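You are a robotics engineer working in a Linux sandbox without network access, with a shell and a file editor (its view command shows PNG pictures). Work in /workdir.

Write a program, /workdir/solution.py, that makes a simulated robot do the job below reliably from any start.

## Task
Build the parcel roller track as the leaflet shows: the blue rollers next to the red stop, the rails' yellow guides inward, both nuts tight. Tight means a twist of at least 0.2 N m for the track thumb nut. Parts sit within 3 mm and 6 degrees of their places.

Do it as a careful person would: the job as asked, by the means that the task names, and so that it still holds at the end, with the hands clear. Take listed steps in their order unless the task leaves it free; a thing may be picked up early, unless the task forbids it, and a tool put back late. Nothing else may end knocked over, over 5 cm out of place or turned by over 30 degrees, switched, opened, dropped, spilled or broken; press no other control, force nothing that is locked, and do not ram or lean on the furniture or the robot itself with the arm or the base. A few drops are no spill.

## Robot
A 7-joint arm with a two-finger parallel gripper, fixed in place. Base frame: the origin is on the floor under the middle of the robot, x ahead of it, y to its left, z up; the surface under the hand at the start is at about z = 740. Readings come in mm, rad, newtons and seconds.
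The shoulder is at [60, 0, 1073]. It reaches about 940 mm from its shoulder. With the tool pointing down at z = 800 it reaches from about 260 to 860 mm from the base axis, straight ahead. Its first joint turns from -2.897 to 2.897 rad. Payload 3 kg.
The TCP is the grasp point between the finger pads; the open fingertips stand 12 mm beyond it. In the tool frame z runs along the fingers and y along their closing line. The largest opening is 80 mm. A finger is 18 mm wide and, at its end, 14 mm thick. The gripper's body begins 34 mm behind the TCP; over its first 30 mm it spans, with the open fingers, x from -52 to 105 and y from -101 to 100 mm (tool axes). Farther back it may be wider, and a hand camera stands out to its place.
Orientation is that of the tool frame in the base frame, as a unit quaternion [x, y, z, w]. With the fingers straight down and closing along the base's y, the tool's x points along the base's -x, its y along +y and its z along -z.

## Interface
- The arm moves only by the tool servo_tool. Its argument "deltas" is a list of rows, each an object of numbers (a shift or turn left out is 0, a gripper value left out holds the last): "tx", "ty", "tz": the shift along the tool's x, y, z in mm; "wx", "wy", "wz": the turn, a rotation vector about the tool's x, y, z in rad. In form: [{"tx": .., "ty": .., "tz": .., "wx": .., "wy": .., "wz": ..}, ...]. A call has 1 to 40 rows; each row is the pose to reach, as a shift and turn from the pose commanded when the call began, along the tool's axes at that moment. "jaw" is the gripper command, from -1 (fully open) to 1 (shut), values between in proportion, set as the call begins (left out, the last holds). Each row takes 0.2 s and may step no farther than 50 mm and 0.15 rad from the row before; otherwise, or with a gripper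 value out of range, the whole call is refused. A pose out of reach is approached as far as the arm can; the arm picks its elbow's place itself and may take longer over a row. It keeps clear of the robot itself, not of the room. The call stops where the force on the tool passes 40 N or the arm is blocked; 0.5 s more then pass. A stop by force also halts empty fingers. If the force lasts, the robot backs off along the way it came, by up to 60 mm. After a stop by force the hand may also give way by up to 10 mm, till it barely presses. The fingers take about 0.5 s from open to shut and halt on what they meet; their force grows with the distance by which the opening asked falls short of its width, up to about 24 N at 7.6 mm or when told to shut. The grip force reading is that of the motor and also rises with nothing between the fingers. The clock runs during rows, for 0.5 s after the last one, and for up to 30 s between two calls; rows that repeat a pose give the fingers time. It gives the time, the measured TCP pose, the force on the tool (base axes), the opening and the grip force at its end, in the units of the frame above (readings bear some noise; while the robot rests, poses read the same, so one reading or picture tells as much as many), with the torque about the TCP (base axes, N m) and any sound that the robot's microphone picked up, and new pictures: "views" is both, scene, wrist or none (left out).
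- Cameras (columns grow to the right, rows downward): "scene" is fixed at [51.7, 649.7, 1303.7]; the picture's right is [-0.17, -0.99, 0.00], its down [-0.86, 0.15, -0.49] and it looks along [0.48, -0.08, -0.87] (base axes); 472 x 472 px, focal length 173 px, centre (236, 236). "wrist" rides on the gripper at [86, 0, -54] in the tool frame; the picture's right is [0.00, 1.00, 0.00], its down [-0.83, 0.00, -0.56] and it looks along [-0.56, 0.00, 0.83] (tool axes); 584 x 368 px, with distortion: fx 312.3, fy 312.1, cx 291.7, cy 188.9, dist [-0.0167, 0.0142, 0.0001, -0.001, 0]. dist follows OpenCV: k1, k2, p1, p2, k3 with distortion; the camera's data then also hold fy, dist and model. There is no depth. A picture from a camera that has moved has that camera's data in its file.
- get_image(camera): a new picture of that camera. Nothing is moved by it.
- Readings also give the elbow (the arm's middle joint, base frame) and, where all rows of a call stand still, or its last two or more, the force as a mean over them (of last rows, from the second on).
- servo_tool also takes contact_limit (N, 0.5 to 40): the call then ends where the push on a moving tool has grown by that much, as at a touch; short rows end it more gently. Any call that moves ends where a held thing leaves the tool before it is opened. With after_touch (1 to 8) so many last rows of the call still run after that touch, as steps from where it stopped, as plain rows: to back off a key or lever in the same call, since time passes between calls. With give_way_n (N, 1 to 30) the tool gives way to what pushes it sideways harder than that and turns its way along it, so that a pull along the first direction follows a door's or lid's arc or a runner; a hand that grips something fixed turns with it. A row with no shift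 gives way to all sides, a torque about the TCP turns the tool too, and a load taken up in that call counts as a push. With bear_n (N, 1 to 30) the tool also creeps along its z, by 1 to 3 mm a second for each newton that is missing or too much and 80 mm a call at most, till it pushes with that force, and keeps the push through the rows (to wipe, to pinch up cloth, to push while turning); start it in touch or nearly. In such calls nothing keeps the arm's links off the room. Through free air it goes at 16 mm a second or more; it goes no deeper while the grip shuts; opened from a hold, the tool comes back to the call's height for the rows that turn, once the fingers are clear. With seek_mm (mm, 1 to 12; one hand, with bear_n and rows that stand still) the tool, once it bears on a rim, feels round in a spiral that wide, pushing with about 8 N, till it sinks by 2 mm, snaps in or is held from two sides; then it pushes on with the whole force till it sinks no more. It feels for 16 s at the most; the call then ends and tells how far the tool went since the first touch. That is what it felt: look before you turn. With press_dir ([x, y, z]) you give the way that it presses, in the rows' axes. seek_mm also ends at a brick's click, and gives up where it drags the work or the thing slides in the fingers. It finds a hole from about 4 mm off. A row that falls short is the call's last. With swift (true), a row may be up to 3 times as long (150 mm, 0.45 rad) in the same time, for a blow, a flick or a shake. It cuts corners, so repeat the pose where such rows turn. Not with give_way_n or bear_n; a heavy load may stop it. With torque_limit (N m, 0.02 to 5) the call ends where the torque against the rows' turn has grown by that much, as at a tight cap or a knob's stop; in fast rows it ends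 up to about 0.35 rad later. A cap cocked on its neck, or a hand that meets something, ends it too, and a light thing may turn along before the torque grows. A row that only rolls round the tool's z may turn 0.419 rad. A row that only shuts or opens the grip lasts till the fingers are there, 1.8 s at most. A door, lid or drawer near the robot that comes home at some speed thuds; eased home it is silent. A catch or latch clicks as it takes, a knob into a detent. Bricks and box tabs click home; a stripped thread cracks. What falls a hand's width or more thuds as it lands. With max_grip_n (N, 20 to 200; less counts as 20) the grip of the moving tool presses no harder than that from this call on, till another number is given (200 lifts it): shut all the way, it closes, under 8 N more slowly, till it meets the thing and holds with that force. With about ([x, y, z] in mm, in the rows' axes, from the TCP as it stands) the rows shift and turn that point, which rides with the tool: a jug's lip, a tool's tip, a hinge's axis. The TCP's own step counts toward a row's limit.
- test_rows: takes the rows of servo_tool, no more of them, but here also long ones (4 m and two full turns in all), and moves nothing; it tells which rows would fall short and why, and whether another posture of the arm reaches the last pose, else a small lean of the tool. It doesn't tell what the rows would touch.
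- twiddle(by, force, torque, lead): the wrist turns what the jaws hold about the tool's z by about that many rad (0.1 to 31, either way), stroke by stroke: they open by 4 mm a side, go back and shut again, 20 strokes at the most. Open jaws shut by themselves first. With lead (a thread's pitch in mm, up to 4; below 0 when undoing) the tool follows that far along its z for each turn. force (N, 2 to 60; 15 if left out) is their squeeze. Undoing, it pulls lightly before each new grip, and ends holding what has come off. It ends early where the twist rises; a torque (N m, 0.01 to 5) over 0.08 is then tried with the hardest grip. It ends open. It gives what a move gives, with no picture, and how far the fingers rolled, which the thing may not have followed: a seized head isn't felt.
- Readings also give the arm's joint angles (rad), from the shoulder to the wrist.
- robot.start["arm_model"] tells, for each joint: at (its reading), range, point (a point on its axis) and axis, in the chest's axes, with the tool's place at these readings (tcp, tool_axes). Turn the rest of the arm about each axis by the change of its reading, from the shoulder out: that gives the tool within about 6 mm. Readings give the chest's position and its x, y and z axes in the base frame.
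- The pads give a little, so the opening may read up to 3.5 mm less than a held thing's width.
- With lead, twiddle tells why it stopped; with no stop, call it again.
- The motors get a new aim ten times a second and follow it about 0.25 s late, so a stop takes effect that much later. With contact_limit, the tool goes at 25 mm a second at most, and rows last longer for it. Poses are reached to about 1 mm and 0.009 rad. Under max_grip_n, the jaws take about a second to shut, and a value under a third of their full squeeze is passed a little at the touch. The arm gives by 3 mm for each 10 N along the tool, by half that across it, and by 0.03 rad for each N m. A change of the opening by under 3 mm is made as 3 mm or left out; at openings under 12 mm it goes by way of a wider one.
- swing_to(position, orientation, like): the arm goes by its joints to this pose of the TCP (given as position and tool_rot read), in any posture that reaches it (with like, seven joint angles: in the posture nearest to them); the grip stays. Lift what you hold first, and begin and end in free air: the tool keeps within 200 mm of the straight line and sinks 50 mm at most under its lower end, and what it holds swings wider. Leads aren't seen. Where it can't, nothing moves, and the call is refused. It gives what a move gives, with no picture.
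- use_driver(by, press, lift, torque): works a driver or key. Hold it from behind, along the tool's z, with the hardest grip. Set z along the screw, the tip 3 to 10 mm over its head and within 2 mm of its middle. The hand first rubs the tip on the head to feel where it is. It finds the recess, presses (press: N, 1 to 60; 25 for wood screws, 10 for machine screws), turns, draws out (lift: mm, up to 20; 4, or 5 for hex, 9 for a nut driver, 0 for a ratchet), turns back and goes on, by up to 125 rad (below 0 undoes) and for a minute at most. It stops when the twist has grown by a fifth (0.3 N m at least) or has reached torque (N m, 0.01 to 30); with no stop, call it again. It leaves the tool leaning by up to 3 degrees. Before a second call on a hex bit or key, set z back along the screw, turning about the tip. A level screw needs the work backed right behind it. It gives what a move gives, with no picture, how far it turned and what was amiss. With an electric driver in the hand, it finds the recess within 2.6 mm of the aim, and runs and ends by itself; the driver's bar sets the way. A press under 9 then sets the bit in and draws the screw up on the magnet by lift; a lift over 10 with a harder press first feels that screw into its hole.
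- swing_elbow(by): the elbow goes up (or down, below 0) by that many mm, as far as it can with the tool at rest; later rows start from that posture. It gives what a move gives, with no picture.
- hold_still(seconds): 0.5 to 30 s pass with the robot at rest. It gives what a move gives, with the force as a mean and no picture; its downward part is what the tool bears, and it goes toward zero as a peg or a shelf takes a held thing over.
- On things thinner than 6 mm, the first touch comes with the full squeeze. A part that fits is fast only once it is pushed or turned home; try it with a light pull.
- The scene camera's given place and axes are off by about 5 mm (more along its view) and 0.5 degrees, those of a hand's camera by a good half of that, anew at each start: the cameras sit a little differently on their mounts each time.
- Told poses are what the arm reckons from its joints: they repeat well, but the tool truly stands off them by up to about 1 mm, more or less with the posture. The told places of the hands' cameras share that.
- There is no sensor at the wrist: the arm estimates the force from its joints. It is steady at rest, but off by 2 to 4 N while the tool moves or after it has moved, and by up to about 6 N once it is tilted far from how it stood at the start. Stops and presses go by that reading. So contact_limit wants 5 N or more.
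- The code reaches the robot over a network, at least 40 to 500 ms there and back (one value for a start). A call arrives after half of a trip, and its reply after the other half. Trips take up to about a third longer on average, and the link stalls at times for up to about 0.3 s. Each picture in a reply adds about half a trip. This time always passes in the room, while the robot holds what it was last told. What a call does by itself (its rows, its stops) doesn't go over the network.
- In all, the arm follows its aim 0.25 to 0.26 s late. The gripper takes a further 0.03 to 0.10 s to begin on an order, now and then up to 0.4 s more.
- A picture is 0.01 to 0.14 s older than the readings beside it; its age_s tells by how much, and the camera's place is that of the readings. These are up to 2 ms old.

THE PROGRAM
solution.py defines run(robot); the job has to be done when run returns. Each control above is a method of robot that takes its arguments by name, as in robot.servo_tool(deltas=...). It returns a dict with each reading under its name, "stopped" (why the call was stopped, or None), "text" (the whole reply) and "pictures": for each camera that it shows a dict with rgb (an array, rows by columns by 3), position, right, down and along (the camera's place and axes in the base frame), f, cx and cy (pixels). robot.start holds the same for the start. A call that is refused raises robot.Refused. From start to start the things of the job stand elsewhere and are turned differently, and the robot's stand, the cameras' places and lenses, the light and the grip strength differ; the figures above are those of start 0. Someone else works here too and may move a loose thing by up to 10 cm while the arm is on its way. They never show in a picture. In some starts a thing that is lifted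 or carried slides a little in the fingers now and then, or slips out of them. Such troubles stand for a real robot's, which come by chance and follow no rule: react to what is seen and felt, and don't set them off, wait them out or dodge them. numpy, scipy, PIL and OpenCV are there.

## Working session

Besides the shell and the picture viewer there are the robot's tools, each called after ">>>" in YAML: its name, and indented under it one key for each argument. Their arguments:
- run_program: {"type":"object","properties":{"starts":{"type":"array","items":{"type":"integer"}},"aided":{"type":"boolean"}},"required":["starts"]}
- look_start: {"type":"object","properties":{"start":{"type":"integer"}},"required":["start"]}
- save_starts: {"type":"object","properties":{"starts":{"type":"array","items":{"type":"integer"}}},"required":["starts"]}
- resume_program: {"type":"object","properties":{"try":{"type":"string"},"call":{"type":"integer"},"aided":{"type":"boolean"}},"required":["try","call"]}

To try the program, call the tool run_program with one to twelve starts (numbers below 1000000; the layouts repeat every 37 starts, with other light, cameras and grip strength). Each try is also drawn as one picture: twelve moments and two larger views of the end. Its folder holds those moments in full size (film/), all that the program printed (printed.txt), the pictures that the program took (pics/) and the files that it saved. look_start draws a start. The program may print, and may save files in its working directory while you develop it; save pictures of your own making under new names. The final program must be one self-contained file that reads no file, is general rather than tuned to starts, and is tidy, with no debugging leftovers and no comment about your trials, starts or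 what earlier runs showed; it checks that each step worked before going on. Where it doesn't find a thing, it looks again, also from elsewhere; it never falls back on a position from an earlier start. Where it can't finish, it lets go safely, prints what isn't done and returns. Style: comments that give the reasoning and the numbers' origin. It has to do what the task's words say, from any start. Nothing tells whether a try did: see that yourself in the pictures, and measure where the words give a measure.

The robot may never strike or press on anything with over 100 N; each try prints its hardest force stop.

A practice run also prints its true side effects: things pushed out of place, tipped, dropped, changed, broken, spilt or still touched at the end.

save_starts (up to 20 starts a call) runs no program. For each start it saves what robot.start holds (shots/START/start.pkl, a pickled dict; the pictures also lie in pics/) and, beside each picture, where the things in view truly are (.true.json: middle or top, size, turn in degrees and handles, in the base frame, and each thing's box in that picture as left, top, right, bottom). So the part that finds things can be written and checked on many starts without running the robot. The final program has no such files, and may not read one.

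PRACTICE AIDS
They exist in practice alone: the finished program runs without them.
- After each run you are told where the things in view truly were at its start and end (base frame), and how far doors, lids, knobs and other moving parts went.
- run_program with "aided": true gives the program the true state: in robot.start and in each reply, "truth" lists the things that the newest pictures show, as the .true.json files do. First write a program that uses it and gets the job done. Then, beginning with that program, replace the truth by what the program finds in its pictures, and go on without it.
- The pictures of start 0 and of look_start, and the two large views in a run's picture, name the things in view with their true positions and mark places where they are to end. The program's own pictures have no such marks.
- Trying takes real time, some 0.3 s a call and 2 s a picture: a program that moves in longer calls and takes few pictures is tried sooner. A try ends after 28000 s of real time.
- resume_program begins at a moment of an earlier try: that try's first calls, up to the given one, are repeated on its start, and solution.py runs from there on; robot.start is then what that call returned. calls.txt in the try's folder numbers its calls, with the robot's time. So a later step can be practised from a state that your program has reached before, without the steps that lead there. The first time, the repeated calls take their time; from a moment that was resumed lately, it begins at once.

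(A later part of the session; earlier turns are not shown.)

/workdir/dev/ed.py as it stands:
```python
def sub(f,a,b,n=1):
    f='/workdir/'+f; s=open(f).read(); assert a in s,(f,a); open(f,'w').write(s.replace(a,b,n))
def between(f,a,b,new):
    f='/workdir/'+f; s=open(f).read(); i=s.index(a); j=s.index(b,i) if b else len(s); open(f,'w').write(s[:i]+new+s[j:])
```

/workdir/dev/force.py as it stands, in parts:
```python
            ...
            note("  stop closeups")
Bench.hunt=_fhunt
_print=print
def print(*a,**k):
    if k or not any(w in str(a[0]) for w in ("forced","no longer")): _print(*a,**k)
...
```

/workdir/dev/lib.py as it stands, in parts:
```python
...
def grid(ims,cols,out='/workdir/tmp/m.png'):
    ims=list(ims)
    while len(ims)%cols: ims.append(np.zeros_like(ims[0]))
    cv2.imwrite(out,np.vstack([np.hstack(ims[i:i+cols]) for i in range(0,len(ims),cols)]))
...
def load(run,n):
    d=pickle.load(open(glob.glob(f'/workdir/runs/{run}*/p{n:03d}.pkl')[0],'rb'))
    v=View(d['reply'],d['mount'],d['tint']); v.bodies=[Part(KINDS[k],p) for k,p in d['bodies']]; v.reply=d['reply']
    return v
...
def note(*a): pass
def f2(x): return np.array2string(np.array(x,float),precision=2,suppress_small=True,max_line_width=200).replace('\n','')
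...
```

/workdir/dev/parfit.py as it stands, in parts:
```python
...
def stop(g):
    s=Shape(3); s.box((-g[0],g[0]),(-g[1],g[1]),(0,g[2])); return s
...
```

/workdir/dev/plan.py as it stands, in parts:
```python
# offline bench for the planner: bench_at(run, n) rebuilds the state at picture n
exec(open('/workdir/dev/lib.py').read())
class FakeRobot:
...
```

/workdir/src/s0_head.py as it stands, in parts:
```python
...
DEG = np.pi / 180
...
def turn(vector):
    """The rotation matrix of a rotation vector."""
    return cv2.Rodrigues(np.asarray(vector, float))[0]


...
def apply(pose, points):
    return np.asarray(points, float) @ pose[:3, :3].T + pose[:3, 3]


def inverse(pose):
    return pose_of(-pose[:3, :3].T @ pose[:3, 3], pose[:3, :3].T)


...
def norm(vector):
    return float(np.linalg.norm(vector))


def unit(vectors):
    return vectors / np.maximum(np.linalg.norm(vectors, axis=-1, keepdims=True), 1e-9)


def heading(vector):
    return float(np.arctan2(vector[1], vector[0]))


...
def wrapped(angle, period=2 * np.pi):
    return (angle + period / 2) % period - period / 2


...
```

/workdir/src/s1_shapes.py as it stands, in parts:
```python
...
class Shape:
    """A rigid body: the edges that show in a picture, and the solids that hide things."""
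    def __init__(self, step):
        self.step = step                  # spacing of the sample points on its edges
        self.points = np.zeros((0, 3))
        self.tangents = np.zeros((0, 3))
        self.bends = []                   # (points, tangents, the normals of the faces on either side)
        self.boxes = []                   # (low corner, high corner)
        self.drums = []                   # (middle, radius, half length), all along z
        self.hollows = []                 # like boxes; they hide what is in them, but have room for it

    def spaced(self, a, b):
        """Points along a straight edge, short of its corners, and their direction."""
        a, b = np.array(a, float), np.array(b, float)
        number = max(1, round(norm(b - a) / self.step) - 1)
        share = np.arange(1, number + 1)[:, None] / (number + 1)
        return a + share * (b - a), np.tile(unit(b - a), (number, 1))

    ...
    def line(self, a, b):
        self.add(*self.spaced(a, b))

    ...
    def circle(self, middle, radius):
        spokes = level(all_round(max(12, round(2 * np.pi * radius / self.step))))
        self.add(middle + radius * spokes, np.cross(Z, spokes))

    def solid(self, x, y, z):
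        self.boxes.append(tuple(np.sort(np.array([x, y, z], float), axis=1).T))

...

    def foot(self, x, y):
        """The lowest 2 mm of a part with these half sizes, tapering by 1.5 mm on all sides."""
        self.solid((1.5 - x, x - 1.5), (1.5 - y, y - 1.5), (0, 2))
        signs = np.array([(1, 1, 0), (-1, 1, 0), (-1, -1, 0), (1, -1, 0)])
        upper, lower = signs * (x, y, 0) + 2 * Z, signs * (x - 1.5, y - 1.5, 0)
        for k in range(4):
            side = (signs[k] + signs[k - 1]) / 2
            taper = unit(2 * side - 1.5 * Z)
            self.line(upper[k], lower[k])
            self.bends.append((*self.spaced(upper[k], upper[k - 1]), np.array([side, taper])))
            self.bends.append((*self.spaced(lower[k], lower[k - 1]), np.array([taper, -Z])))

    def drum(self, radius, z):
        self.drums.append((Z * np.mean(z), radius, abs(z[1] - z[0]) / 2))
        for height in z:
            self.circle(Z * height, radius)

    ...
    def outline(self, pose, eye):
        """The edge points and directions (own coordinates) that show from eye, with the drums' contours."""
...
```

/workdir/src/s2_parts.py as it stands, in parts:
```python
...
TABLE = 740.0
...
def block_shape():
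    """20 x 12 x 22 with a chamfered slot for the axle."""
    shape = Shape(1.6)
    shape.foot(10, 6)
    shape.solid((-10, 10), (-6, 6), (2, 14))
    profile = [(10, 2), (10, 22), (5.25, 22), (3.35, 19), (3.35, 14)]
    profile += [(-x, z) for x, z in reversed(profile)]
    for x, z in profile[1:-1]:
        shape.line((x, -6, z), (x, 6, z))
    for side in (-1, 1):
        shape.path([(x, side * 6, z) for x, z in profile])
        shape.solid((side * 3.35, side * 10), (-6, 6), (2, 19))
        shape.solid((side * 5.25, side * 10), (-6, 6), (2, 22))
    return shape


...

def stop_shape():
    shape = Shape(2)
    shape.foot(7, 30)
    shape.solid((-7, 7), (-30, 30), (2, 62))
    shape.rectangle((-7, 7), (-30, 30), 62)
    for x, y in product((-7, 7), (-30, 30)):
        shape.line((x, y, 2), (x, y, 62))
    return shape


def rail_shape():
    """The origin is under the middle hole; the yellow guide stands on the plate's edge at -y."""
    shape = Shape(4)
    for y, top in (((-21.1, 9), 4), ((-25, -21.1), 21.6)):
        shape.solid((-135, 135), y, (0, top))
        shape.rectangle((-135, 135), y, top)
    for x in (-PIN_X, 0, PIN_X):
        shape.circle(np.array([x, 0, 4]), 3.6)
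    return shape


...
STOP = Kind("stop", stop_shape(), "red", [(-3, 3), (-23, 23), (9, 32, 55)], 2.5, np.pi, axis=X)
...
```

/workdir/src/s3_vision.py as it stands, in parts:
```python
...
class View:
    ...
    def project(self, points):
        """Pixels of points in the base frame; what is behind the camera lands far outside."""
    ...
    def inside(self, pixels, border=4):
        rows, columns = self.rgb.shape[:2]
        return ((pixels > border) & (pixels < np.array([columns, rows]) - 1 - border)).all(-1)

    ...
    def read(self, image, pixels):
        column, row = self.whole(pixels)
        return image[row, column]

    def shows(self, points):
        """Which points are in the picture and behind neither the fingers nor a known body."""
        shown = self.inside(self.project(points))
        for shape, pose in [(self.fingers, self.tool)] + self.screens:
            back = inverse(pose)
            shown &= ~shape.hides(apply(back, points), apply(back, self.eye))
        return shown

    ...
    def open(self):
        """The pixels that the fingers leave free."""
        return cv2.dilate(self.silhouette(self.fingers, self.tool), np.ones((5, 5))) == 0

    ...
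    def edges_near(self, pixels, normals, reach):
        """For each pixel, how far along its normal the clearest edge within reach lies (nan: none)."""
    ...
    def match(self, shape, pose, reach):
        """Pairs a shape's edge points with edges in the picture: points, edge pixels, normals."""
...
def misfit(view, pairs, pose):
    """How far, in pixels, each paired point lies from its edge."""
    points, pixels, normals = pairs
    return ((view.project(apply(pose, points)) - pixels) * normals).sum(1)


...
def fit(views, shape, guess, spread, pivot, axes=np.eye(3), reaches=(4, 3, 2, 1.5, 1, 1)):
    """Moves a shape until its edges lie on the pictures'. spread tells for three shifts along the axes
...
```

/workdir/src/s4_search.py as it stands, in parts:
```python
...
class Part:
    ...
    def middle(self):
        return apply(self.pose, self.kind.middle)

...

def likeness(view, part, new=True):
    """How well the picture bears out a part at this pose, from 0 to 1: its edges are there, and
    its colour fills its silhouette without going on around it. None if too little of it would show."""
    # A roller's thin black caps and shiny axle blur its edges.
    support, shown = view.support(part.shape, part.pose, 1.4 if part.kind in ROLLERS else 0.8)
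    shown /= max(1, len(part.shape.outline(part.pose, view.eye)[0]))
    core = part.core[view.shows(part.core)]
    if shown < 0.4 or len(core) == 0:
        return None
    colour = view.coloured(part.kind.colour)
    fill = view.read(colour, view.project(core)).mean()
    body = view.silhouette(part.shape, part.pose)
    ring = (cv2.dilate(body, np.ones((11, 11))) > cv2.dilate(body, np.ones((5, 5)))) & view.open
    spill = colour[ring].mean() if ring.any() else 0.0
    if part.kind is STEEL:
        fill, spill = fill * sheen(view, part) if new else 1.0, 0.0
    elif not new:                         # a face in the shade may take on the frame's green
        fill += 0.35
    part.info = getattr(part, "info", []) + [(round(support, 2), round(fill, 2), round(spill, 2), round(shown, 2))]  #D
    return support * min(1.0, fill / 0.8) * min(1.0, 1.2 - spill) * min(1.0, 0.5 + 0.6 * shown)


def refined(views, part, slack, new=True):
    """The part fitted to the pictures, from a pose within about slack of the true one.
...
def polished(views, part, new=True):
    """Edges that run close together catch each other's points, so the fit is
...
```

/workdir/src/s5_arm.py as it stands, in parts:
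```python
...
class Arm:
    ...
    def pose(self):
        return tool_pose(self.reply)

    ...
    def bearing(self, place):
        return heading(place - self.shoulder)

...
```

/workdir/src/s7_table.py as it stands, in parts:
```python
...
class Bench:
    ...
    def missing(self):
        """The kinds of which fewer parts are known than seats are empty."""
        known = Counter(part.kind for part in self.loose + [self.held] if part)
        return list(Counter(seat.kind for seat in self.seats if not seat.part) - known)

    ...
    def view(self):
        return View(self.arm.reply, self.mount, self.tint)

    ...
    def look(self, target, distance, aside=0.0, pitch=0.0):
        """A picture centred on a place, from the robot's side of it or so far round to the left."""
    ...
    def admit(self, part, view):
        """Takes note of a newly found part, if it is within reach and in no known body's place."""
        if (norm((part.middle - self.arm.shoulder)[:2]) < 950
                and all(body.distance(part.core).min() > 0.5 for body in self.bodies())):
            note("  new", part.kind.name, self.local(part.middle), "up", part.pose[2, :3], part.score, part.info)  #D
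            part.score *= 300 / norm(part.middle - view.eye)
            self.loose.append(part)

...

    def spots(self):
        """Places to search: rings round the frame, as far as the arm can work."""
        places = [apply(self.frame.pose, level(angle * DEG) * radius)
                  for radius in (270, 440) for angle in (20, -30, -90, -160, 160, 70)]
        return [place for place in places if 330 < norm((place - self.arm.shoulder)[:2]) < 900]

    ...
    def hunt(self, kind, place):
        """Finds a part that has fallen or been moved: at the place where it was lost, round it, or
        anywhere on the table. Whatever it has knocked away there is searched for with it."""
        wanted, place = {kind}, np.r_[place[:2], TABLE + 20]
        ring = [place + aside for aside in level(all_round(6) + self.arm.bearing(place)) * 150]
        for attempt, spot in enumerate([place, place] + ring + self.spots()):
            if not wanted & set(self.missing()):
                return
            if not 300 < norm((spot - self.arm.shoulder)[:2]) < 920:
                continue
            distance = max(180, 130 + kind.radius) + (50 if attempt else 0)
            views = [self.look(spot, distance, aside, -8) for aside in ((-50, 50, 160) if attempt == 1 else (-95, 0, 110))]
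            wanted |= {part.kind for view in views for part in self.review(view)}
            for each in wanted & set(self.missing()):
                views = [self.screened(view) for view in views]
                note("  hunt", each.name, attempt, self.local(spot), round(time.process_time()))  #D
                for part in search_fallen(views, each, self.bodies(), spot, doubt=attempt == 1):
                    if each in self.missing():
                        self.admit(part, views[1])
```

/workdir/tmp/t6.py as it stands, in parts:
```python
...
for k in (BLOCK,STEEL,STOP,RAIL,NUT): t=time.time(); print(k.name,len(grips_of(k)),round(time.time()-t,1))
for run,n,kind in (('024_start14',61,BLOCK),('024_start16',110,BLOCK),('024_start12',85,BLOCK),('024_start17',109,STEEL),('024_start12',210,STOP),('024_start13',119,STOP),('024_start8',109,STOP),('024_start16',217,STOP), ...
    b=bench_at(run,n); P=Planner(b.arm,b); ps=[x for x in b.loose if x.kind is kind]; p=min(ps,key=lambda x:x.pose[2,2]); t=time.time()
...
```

View /workdir/tmp/m.png

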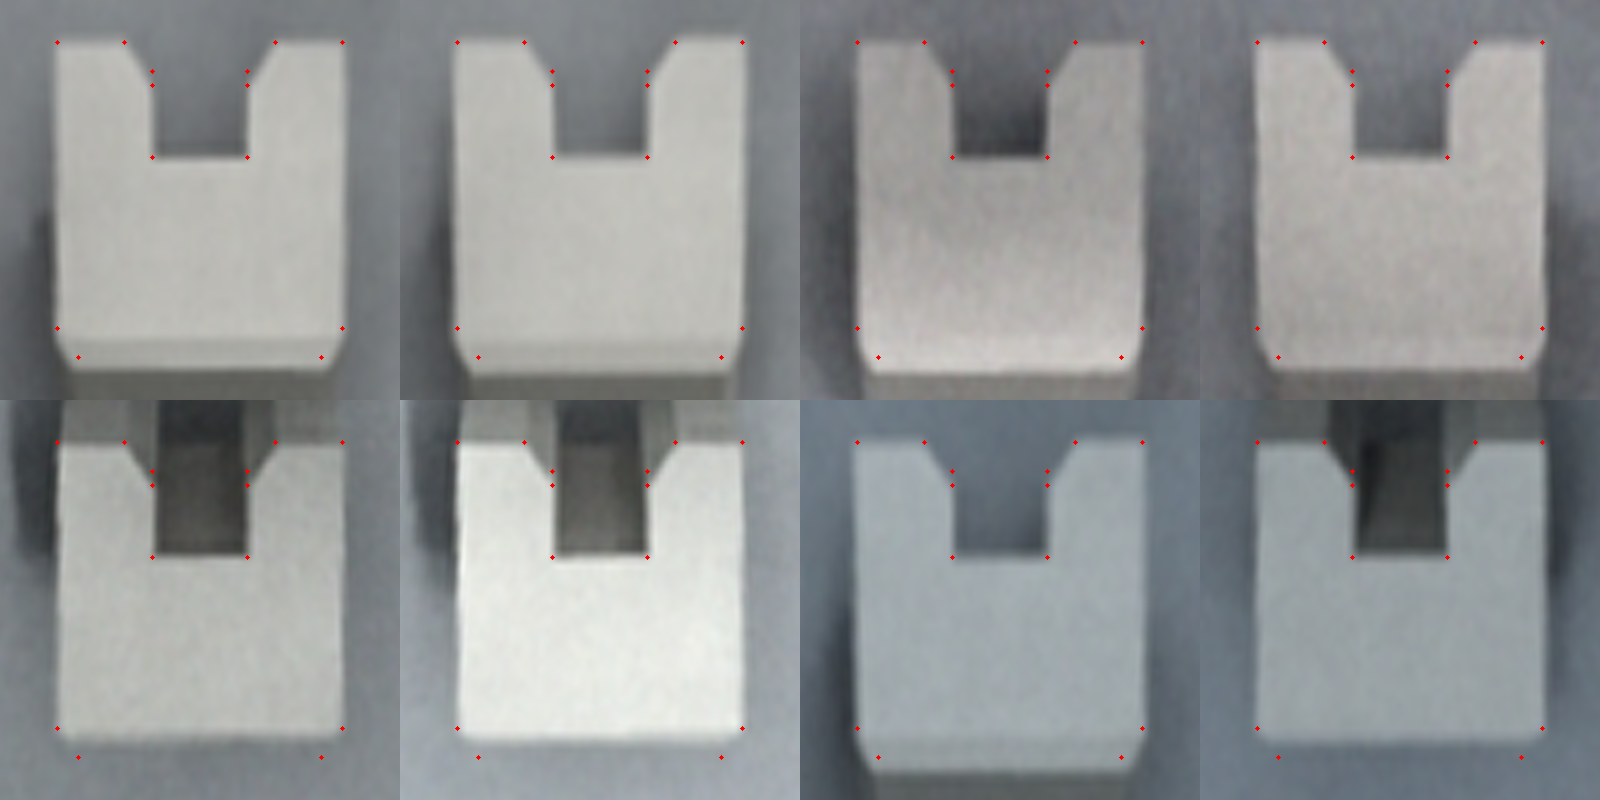

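```bash
cd /workdir && cat > tmp/t4.py <<'EOF'
exec(open('/workdir/dev/lib.py').read())
ims=[]
for run,ns in (('024_start13',(119,121,122,123)),('024_start15',(129,131,132,133)),('024_start9',(122,123,124,126))):
  vs=[load(run,n) for n in ns]; p=[b for b in vs[0].bodies if b.kind is STOP][0]
  c=Part(STOP,fit(vs,p.shape,p.pose,(1,1,1,.02,.02,.02),STOP.middle))
  for v in vs:
    s=np.sign(c.pose[2,0]); g=np.mgrid[66:-4:-0.175,-35:35:0.175]; pts=np.dstack([0*g[0]+7*s,g[1],g[0]])
    im=cv2.remap(v.rgb[:,:,::-1].astype('u1'),v.project(apply(c.pose,pts)).astype('f4'),None,cv2.INTER_CUBIC)
    for x,z in [(30,2),(30,62),(28.5,0),(0,2),(0,0),(0,62),(0,60)]:
        for k in (-1,1): cv2.circle(im,(int((k*x+35)/0.175),int((66-z)/0.175)),1,(255,255,0),-1)
    e=apply(inverse(c.pose),v.eye)-(7*s,0,31); cv2.putText(im,f2(unit(e)),(60,200),0,0.6,(255,255,255),1)
    ims.append(im)
grid(ims,4)
EOF
python tmp/t4.py
```

```text
(no output)
```

View /workdir/tmp/m.png

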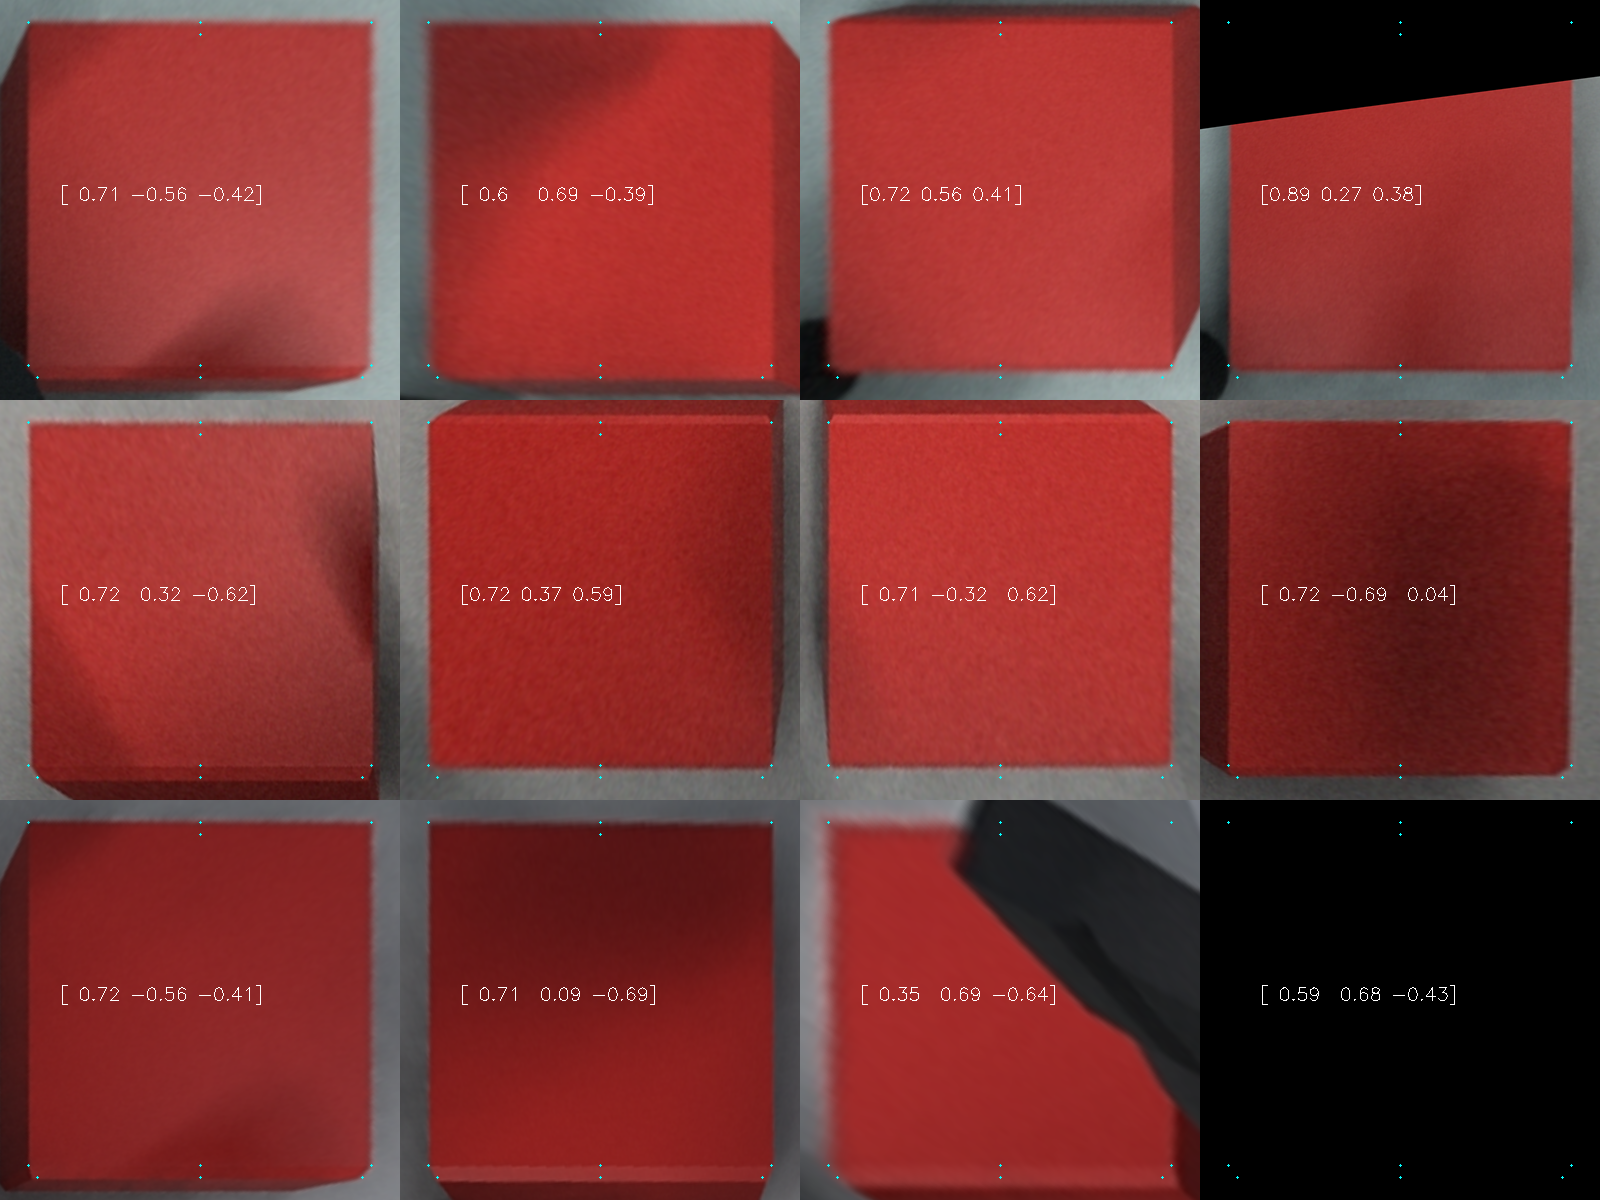

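```bash
cd /workdir && cat > tmp/e1.py <<'EOF'
exec(open('dev/ed.py').read())
between('src/s1_shapes.py','    def foot(self','    def drum(','''    def chamfer(self, x, y, z):
        """The end of a part with the half sizes x and y: from z[0] to z[1] it tapers at 45 degrees."""
        size, out = abs(z[1] - z[0]), Z * np.sign(z[1] - z[0])
        self.solid((size - x, x - size), (size - y, y - size), z)
        signs = np.array([(1, 1, 0), (-1, 1, 0), (-1, -1, 0), (1, -1, 0)])
        wide, narrow = signs * (x, y, 0) + Z * z[0], signs * (x - size, y - size, 0) + Z * z[1]
        for k in range(4):
            side = (signs[k] + signs[k - 1]) / 2
            self.bends.append((*self.spaced(wide[k], wide[k - 1]), np.array([side, unit(side + out)])))
            self.bends.append((*self.spaced(narrow[k], narrow[k - 1]), np.array([unit(side + out), out])))

''')
sub('src/s2_parts.py','''    shape.foot(10, 6)
    shape.solid((-10, 10), (-6, 6), (2, 14))
    profile = [(10, 2),''','''    shape.chamfer(10, 6, (1.2, 0))
    shape.solid((-10, 10), (-6, 6), (1.2, 14))
    profile = [(10, 1.2),''')
sub('src/s2_parts.py','(-6, 6), (2, 19))','(-6, 6), (1.2, 19))')
sub('src/s2_parts.py','(-6, 6), (2, 22))','(-6, 6), (1.2, 22))')
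between('src/s2_parts.py','def stop_shape():','def rail_shape','''def stop_shape():
    """Only the chamfers tell its foot from its top and its sides."""
    shape = Shape(2)
    shape.chamfer(7, 30, (1.5, 0))
    shape.solid((-7, 7), (-30, 30), (1.5, 61.3))
    shape.chamfer(7, 30, (61.3, 62))
    for x, y in product((-7, 7), (-30, 30)):
        shape.line((x, y, 1.5), (x, y, 61.3))
    return shape


''')
EOF
python tmp/e1.py; cat > tmp/t4.py <<'EOF'
exec(open('/workdir/dev/lib.py').read())
import re
ims=[]
for run in ('024_start8','024_start9','024_start12','024_start13','024_start14','024_start15','024_start16'):
    L=open(f'/workdir/runs/{run}/log.txt').read(); ns=[int(n) for n in re.findall(r'\[p(\d+)\]  hunt stop 0',L)]
    for n in ns[:4]:
        vs=[load(run,k) for k in (n-2,n-1,n)]; bodies=vs[-1].bodies
        for v in vs: v.screens=[(b.shape,b.pose) for b in bodies]
        ps=[b for b in load(run,n+1).bodies if b.kind is STOP]
        if not ps: continue
        p=ps[0]; out=[]
        for k in range(4):
            q=Part(STOP,STOP.pose(p.middle,p.pose[:3,:3]@turn(X*k*np.pi/2))); q=polished(vs,refined(vs,q,1.5))
            mis=np.concatenate([misfit(v,v.match(q.shape,q.pose,1.5),q.pose) for v in vs])
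            out.append(f'{q.score:.2f}/{sum(len(v.outline(q.shape,q.pose)[0]) for v in vs)}/{np.sqrt(np.mean(mis**2)):.2f}')
        print(run,n,f2(p.pose[:3,2]),*out)
EOF
python tmp/t4.py
```

```text
024_start8 108 [ 0.96  0.27 -0.  ] 0.91/512/0.46 0.59/485/0.61 0.88/514/0.48 0.70/488/0.62
024_start8 118 [ 0.7  -0.71 -0.  ] 0.83/456/0.57 0.57/458/0.56 0.73/456/0.54 0.58/458/0.57
024_start8 123 [-0.7   0.71  0.  ] 0.82/456/0.54 0.56/457/0.45 0.79/456/0.54 0.52/456/0.54
024_start8 128 [-0.7   0.72  0.  ] 0.75/456/0.52 0.60/457/0.40 0.81/456/0.50 0.54/456/0.52
024_start9 121 [ 0.99  0.15 -0.01] 0.95/416/0.35 0.63/388/0.58 0.89/417/0.39 0.58/413/0.61
024_start9 131 [-0.63  0.77 -0.  ] 0.75/457/0.68 0.60/458/0.57 0.71/457/0.61 0.60/457/0.59
024_start9 136 [ 0.63 -0.78 -0.01] 0.80/485/0.58 0.59/457/0.55 0.70/457/0.64 0.61/458/0.38
024_start9 141 [ 0.64 -0.77 -0.01] 0.74/485/0.63 0.61/457/0.53 0.75/485/0.66 0.59/458/0.43
024_start12 209 [ 0.9  -0.42 -0.09] 0.86/429/0.33 0.61/399/0.66 0.84/429/0.40 0.60/398/0.63
024_start12 219 [ 0.56 -0.83 -0.  ] 0.78/485/0.59 0.57/457/0.60 0.80/485/0.58 0.58/458/0.66
024_start12 224 [ 0.57 -0.82 -0.01] 0.76/485/0.61 0.57/457/0.65 0.80/485/0.61 0.59/458/0.58
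024_start12 229 [ 0.57 -0.82  0.  ] 0.80/485/0.49 0.59/457/0.59 0.85/485/0.53 0.59/458/0.58
024_start13 118 [1.   0.07 0.  ] 0.82/427/0.45 0.60/455/0.65 0.80/425/0.48 0.57/490/0.62
024_start13 128 [-0.56  0.83 -0.  ] 0.82/485/0.55 0.58/458/0.58 0.76/485/0.61 0.57/457/0.60
024_start13 133 [-0.56  0.83 -0.  ] 0.80/485/0.56 0.60/458/0.54 0.71/485/0.71 0.59/457/0.54
024_start13 138 [-0.56  0.83 -0.  ] 0.84/485/0.55 0.60/458/0.50 0.80/485/0.62 0.59/457/0.54
024_start14 171 [-0.73  0.68 -0.01] 0.83/484/0.58 0.64/486/0.56 0.87/485/0.59 0.58/485/0.73
024_start14 181 [ 0.73 -0.68  0.  ] 0.85/456/0.52 0.55/457/0.51 0.83/456/0.59 0.58/457/0.64
024_start14 186 [-0.74  0.67 -0.01] 0.83/456/0.53 0.59/486/0.56 0.79/456/0.55 0.56/485/0.65
024_start14 191 [-0.74  0.68 -0.01] 0.77/456/0.57 0.58/458/0.57 0.89/457/0.52 0.53/485/0.70
024_start15 128 [ 0.24 -0.97 -0.01] 0.75/458/0.60 0.57/455/0.40 0.81/459/0.58 0.54/484/0.72
024_start15 138 [-0.69  0.72 -0.  ] 0.94/456/0.47 0.58/458/0.58 0.90/456/0.41 0.58/486/0.60
024_start15 143 [-0.7   0.72 -0.  ] 0.87/456/0.47 0.61/458/0.55 0.80/456/0.49 0.55/486/0.63
024_start15 148 [ 0.7  -0.72 -0.01] 0.77/456/0.56 0.55/458/0.68 0.73/456/0.58 0.56/457/0.60
024_start16 226 [ 0.08 -1.    0.  ] 0.75/457/0.51 0.56/456/0.55 0.74/458/0.61 0.55/457/0.48
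024_start16 231 [ 0.07 -1.    0.  ] 0.74/457/0.58 0.57/456/0.55 0.69/456/0.62 0.55/458/0.48
024_start16 236 [ 0.06 -1.    0.  ] 0.82/456/0.49 0.55/456/0.55 0.77/457/0.45 0.61/456/0.44
024_start16 241 [ 0.05 -1.    0.  ] 0.77/456/0.63 0.55/456/0.60 0.78/456/0.60 0.55/457/0.55
```

```bash
cd /workdir && cat > tmp/t4.py <<'EOF'
exec(open('/workdir/dev/lib.py').read())
import re
def sc(v,q):
    po=fit([v],q.shape,q.pose,(1,1,0.3,0.003,0.003,0.02),STOP.middle,reaches=(3,2,1.5,1,1))
    _,px,nn=v.outline(q.shape,po)
    if len(px)<60: return np.nan
    o=np.abs(v.edges_near(px,nn,2)); return np.mean(np.where(np.isfinite(o),np.exp(-(o/0.6)**2),0))
for run in ('024_start8','024_start9','024_start12','024_start13','024_start14','024_start15','024_start16'):
    L=open(f'/workdir/runs/{run}/log.txt').read(); ns=[int(n) for n in re.findall(r'\[p(\d+)\]  hunt stop 0',L)]
    for n in ns[:4]:
        ks=list(range(n-2,n+(7 if n==ns[0] else 2))); vs=[load(run,k) for k in ks]; bodies=vs[2].bodies
        for v in vs: v.screens=[(b.shape,b.pose) for b in bodies if b.kind is not STOP]
        ps=[b for b in load(run,n+1).bodies if b.kind is STOP]
        if not ps: continue
        p=ps[0]; qs=[refined(vs[:3],Part(STOP,STOP.pose(p.middle,p.pose[:3,:3]@turn(X*k*np.pi))),1.5) for k in (0,1)]
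        d=np.array([[sc(v,q) for q in qs] for v in vs]); d=(d[:,0]-d[:,1])*100
        print(run,n,' '.join(f'{x:4.0f}' for x in d[:3]),'|',round(np.nansum(d[:3])),'|',' '.join(f'{x:4.0f}' for x in d[3:]))
EOF
python tmp/t4.py
```

```text
024_start8 108   -1   -0    2 | 1 |   12    0  nan   -3  nan    6
024_start8 118   14    1   -8 | 7 |    5
024_start8 123  -13   -1   16 | 2 |    0
024_start8 128   -2   -2    4 | 0 |   10
024_start9 121   -3   -5    3 | -4 |    9   -4   10    3  nan    1
024_start9 131   -7   -1    4 | -4 |    1
024_start9 136    4    1    1 | 5 |    0
024_start9 141    2    1    1 | 3 |   -4
024_start12 209    6    6    5 | 17 |   13   10   10    7  nan    9
024_start12 219   13   -4   -2 | 6 |   10
024_start12 224   10   -3   -5 | 2 |   10
024_start12 229   18   -3   -7 | 7 |   -8
024_start13 118    7    3   -1 | 8 |    5   -3   12    6   12    5
024_start13 128   -8    0    8 | 0 |    3
024_start13 133   -7    3    5 | 2 |   -1
024_start13 138  -11    2    5 | -4 |   -3
024_start14 171    3   -5    3 | 0 |   -6  nan   -6  -14  nan   -2
024_start14 181    8    5  -11 | 2 |    1
024_start14 186   -8   -4   12 | 0 |   -4
024_start14 191   -4   -3   12 | 5 |    9
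024_start15 128   -3    3   -1 | 0 |   -4    7   10   11    4    7
024_start15 138    5    3   -2 | 6 |    1
024_start15 143   -6   -1    8 | 1 |    6
024_start15 148   10    3  -10 | 3 |    6
024_start16 226   11    9  -10 | 11 |    5   13   -1   -1   17  -18
024_start16 231    6    6   -9 | 3 |    3
024_start16 236   10    7   -9 | 8 |    4
024_start16 241    9    6  -11 | 3 |   10
```

```bash
cd /workdir && cat > tmp/t4.py <<'EOF'
exec(open('/workdir/dev/lib.py').read())
import re
import matplotlib; matplotlib.use('Agg'); import matplotlib.pyplot as plt
fig,ax=plt.subplots(6,4,figsize=(17,13)); ax=ax.ravel(); i=0
for run in ('024_start9','024_start13','024_start15','024_start14','024_start8'):
    L=open(f'/workdir/runs/{run}/log.txt').read(); n=[int(n) for n in re.findall(r'\[p(\d+)\]  hunt stop 0',L)][0]
    vs=[load(run,k) for k in range(n+1,n+6)]; p=[b for b in vs[0].bodies if b.kind is STOP][0]
    z=unit(p.pose[:3,2]*(1,1,0)); A=np.c_[Z,np.cross(z,Z),z]
    for v in vs:
        po=fit([v],p.shape,STOP.pose(np.r_[p.middle[:2],TABLE+7],A),(1,1,0,0,0,.02),STOP.middle)
        e=apply(inverse(po),v.eye)
        for end in (0,62):
            tan=(e[2]-end)/(e[0]-7)*(1 if end else -1)
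            zs=np.arange(-4,16,.1); g=np.array([[ (7,y,end+(1 if end else -1)*s) for s in zs] for y in np.arange(-15,16.)])
            if tan<0.3 or not v.shows(apply(po,g[:,::20].reshape(-1,3))+Z*.3).all() or i>=24: continue
            im=cv2.remap(v.rgb,v.project(apply(po,g)).astype('f4'),None,cv2.INTER_CUBIC).mean(0)
            ax[i].plot(zs,im[:,0],'r',zs,im[:,1],'g'); ax[i].set_title(f'{run} end {end} tan {tan:.2f}',fontsize=9); ax[i].set_xticks(np.arange(-4,16,2)); ax[i].grid()
            for c,col in ((1.5,'b'),(0.7,'k')):
                for x in (-c,c*tan,(14-c)*tan): ax[i].axvline(x,color=col,lw=.7)
            i+=1
plt.tight_layout(); plt.savefig('/workdir/tmp/m.png',dpi=90)
EOF
python tmp/t4.py
```

```text
Traceback (most recent call last):
  File "/workdir/tmp/t4.py", line 3, in <module>
    import matplotlib; matplotlib.use('Agg'); import matplotlib.pyplot as plt
    ^^^^^^^^^^^^^^^^^
ModuleNotFoundError: No module named 'matplotlib'
```

View /workdir/tmp/m.png

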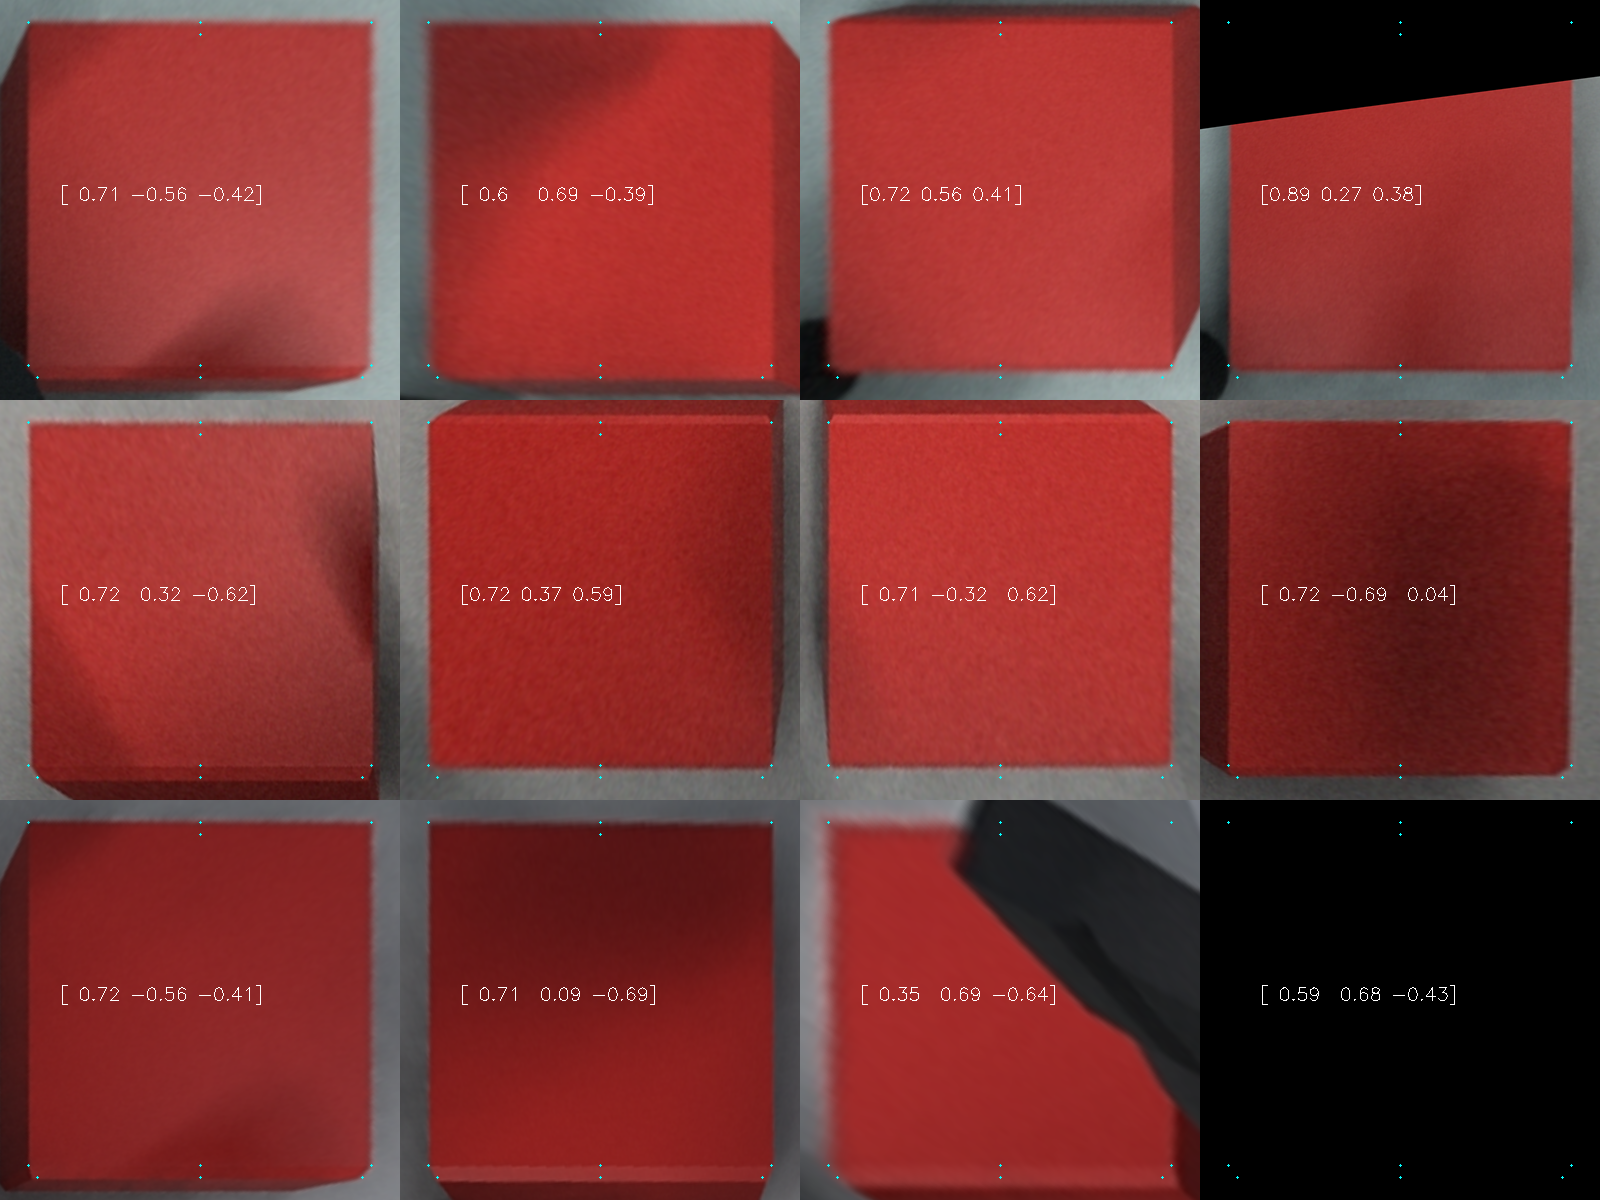

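```bash
cd /workdir && cat > tmp/t4.py <<'EOF'
exec(open('/workdir/dev/lib.py').read())
import re
ims=[]
for run in ('024_start9','024_start13','024_start15','024_start14','024_start8','024_start12'):
    L=open(f'/workdir/runs/{run}/log.txt').read(); n=[int(n) for n in re.findall(r'\[p(\d+)\]  hunt stop 0',L)][0]
    vs=[load(run,k) for k in range(n+1,n+6)]; p=[b for b in vs[0].bodies if b.kind is STOP][0]
    if abs(p.pose[2,2])>.05: continue
    z=unit(p.pose[:3,2]*(1,1,0)); A=np.c_[Z,np.cross(z,Z),z]
    for v in vs:
        po=fit([v],p.shape,STOP.pose(np.r_[p.middle[:2],TABLE+7],A),(1,1,0,0,0,.02),STOP.middle)
        e=apply(inverse(po),v.eye)
        for end in (0,62):
            tan=(e[2]-end)/(e[0]-7)*(1 if end else -1)
            zs=np.arange(-4,16,.05); g=np.array([[ (7,y,end+(1 if end else -1)*s) for s in zs] for y in np.arange(-15,16.)])
            if tan<0.3 or not v.inside(v.project(apply(po,g[:,::20].reshape(-1,3)))).all(): continue
            pr=cv2.remap(v.rgb,v.project(apply(po,g)).astype('f4'),None,cv2.INTER_CUBIC).mean(0)
            im=np.full((200,400,3),255,np.uint8)
            for c,col in ((1.5,(255,0,0)),(0.7,(0,0,0))):
                for x in (-c,c*tan,(14-c)*tan): cv2.line(im,(int((x+4)*20),20),(int((x+4)*20),200),col)
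            for ch,col in ((0,(0,0,255)),(1,(0,160,0))): cv2.polylines(im,[np.c_[np.arange(400),199-pr[:,ch]*.8].astype(np.int32)],False,col,2)
            cv2.putText(im,f'{run} end {end} tan {tan:.2f}',(5,14),0,.5,(0,0,0)); ims.append(im)
grid(ims[:20],4)
EOF
python tmp/t4.py
```

```text
(no output)
```

View /workdir/tmp/m.png

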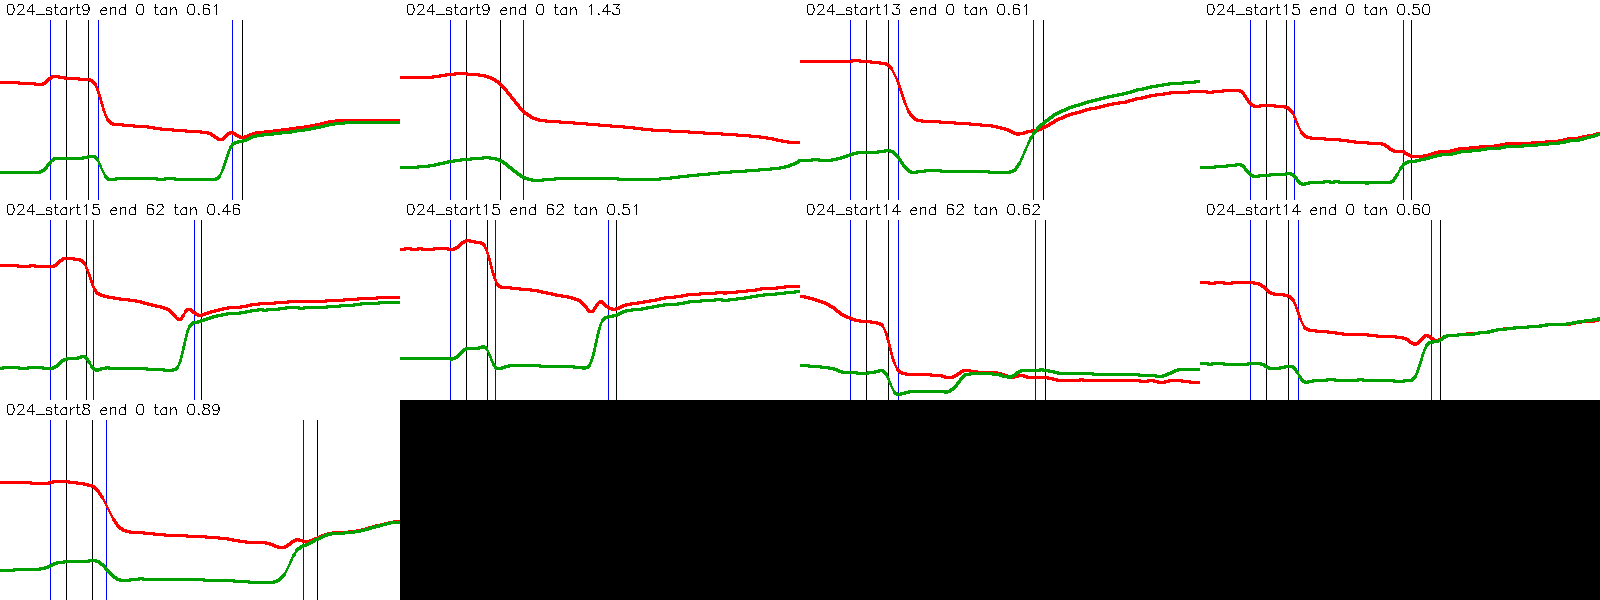

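```bash
cd /workdir && cat > tmp/e1.py <<'EOF'
exec(open('dev/ed.py').read())
between('src/s1_shapes.py','    def chamfer(self','    def drum(','''    def chamfer(self, x, y, z, by):
        """The end of a part with the half sizes x and y: from z[0] to z[1] it tapers by so much on all sides."""
        self.solid((by - x, x - by), (by - y, y - by), z)
        signs, end = np.array([(1, 1, 0), (-1, 1, 0), (-1, -1, 0), (1, -1, 0)]), Z * np.sign(z[1] - z[0])
        wide, narrow = signs * (x, y, 0) + Z * z[0], signs * (x - by, y - by, 0) + Z * z[1]
        for k in range(4):
            side = (signs[k] + signs[k - 1]) / 2
            slant = unit(side * abs(z[1] - z[0]) + end * by)
            self.bends.append((*self.spaced(wide[k], wide[k - 1]), np.array([side, slant])))
            self.bends.append((*self.spaced(narrow[k], narrow[k - 1]), np.array([slant, end])))

''')
sub('src/s1_shapes.py','# (points, tangents, the normals of the faces on either side)','# (points, tangents, the normals of the faces on both sides)')
sub('src/s2_parts.py','shape.chamfer(10, 6, (1.2, 0))','shape.chamfer(10, 6, (1.2, 0), 1.2)')
between('src/s2_parts.py','def stop_shape():','def rail_shape','''def stop_shape():
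    """Only the chamfers tell its foot from its top and its sides."""
    shape = Shape(2)
    shape.chamfer(7, 30, (1.6, 0), 1.6)
    shape.solid((-7, 7), (-30, 30), (1.6, 61.4))
    shape.chamfer(7, 30, (61.4, 62.2), 1.6)
    for x, y in product((-7, 7), (-30, 30)):
        shape.line((x, y, 1.6), (x, y, 61.4))
    return shape


''')
sub('src/s4_search.py','def likeness(','''def chamfer_width(view, pose):
    """How wide the chamfer at the foot of a stop lying in this pose looks: from its strong edge
    with the end face to the faint bend, which shows only as a mean all along it."""
    step, face = 0.1, 7 * np.sign(pose[2, 0])
    points = np.array([[(face, y, z) for z in np.arange(-4, 6, step)] for y in range(-20, 21)])
    strip = cv2.remap(view.rgb, np.float32(view.project(apply(pose, points))), None, cv2.INTER_CUBIC)
    slope = np.linalg.norm(gaussian_filter1d(np.log(strip.mean(0) + 4), 1.5, axis=0, order=1), axis=1)
    beyond = slope[slope[:60].argmax():][:36]
    return step * (beyond * (beyond == maximum_filter(beyond, 9)))[1:].argmax()


def likeness(''')
sub('src/s7_table.py','''    def spots(self):''','''    def find_foot(self, stop):
        """A fit can't tell the stop's ends apart. If it stands, that is taken to be on its foot;
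        if it lies, the foot is the end with the wider chamfer (2.6 against 1.7 from close by)."""
        def width(pose):
            aside = wrapped(heading(pose[:3, 2]) - self.arm.bearing(pose[:3, 3]) - 45 * DEG) / DEG + 45
            return chamfer_width(self.look(pose[:3, 3] + Z * 7, 125, np.clip(aside, -100, 190)), pose)

        poses = [stop.pose, STOP.pose(stop.middle, stop.pose[:3, :3] @ turn(Y * np.pi))]
        marks = [width(pose) if abs(pose[2, 0]) > 0.7 else pose[2, 2] for pose in poses]
        note("  foot", marks)  #D
        stop.pose = poses[np.argmax(marks)]

    def spots(self):''')
sub('src/s7_table.py','''                    if each in self.missing():
                        self.admit(part, views[1])
''','''                    if each in self.missing():
                        self.admit(part, views[1])
                    if each is STOP and part in self.loose:
                        self.find_foot(part)
''')
sub('dev/force.py',"Bench.hunt=_fhunt","")
EOF
python tmp/e1.py; cat > tmp/t4.py <<'EOF'
exec(open('/workdir/dev/lib.py').read())
import re
for run in ('024_start9','024_start13','024_start15','024_start14','024_start8','024_start12','024_start16'):
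    L=open(f'/workdir/runs/{run}/log.txt').read(); ns=[int(n) for n in re.findall(r'\[p(\d+)\]  hunt stop 0',L)]; n=ns[0]
    vs=[load(run,k) for k in range(n-2,n+7)]; p=[b for b in vs[3].bodies if b.kind is STOP]
    if not p: continue
    p=refined(vs[:3],p[0],1.5); out=[]
    for k,po in enumerate([p.pose,STOP.pose(p.middle,p.pose[:3,:3]@turn(Y*np.pi))]):
        for v in vs:
            e=apply(inverse(po),v.eye); tan=-e[2]/(abs(e[0])-7)
            if tan>0.3 and v.shows(apply(po,[(7.3*np.sign(po[2,0]),y,0) for y in (-20,0,20)])).all(): out.append(f'{k}:d{norm(e):.0f} t{tan:.1f} w{chamfer_width(v,po):.1f}')
    print(run,round(p.score,2),' | '.join(out))
EOF
python tmp/t4.py
```

```text
024_start9 0.92 0:d215 t0.6 w2.7 | 0:d207 t0.6 w2.8 | 0:d106 t0.6 w2.6 | 0:d227 t1.4 w3.4 | 0:d117 t0.3 w3.3
024_start13 0.75 0:d235 t0.4 w2.8 | 0:d190 t0.4 w2.8 | 0:d107 t0.6 w2.7 | 0:d112 t0.3 w3.1
024_start15 0.68 0:d190 t0.4 w2.5 | 0:d110 t0.5 w2.4 | 1:d110 t0.5 w3.3 | 1:d108 t0.5 w1.5 | 1:d136 t0.8 w1.9
024_start14 0.72 0:d106 t0.7 w1.6 | 1:d191 t0.3 w2.5 | 1:d107 t0.6 w2.6 | 1:d130 t0.7 w2.7
024_start8 0.88 0:d206 t0.5 w2.8 | 0:d123 t0.9 w2.8
024_start12 0.76 0:d195 t0.7 w2.7 | 0:d194 t0.3 w3.4 | 0:d107 t0.8 w2.7 | 0:d117 t0.8 w2.7 | 1:d109 t0.5 w1.4
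024_start16 0.69 0:d118 t0.3 w3.2 | 0:d89 t0.5 w1.7 | 0:d118 t0.3 w2.5
```

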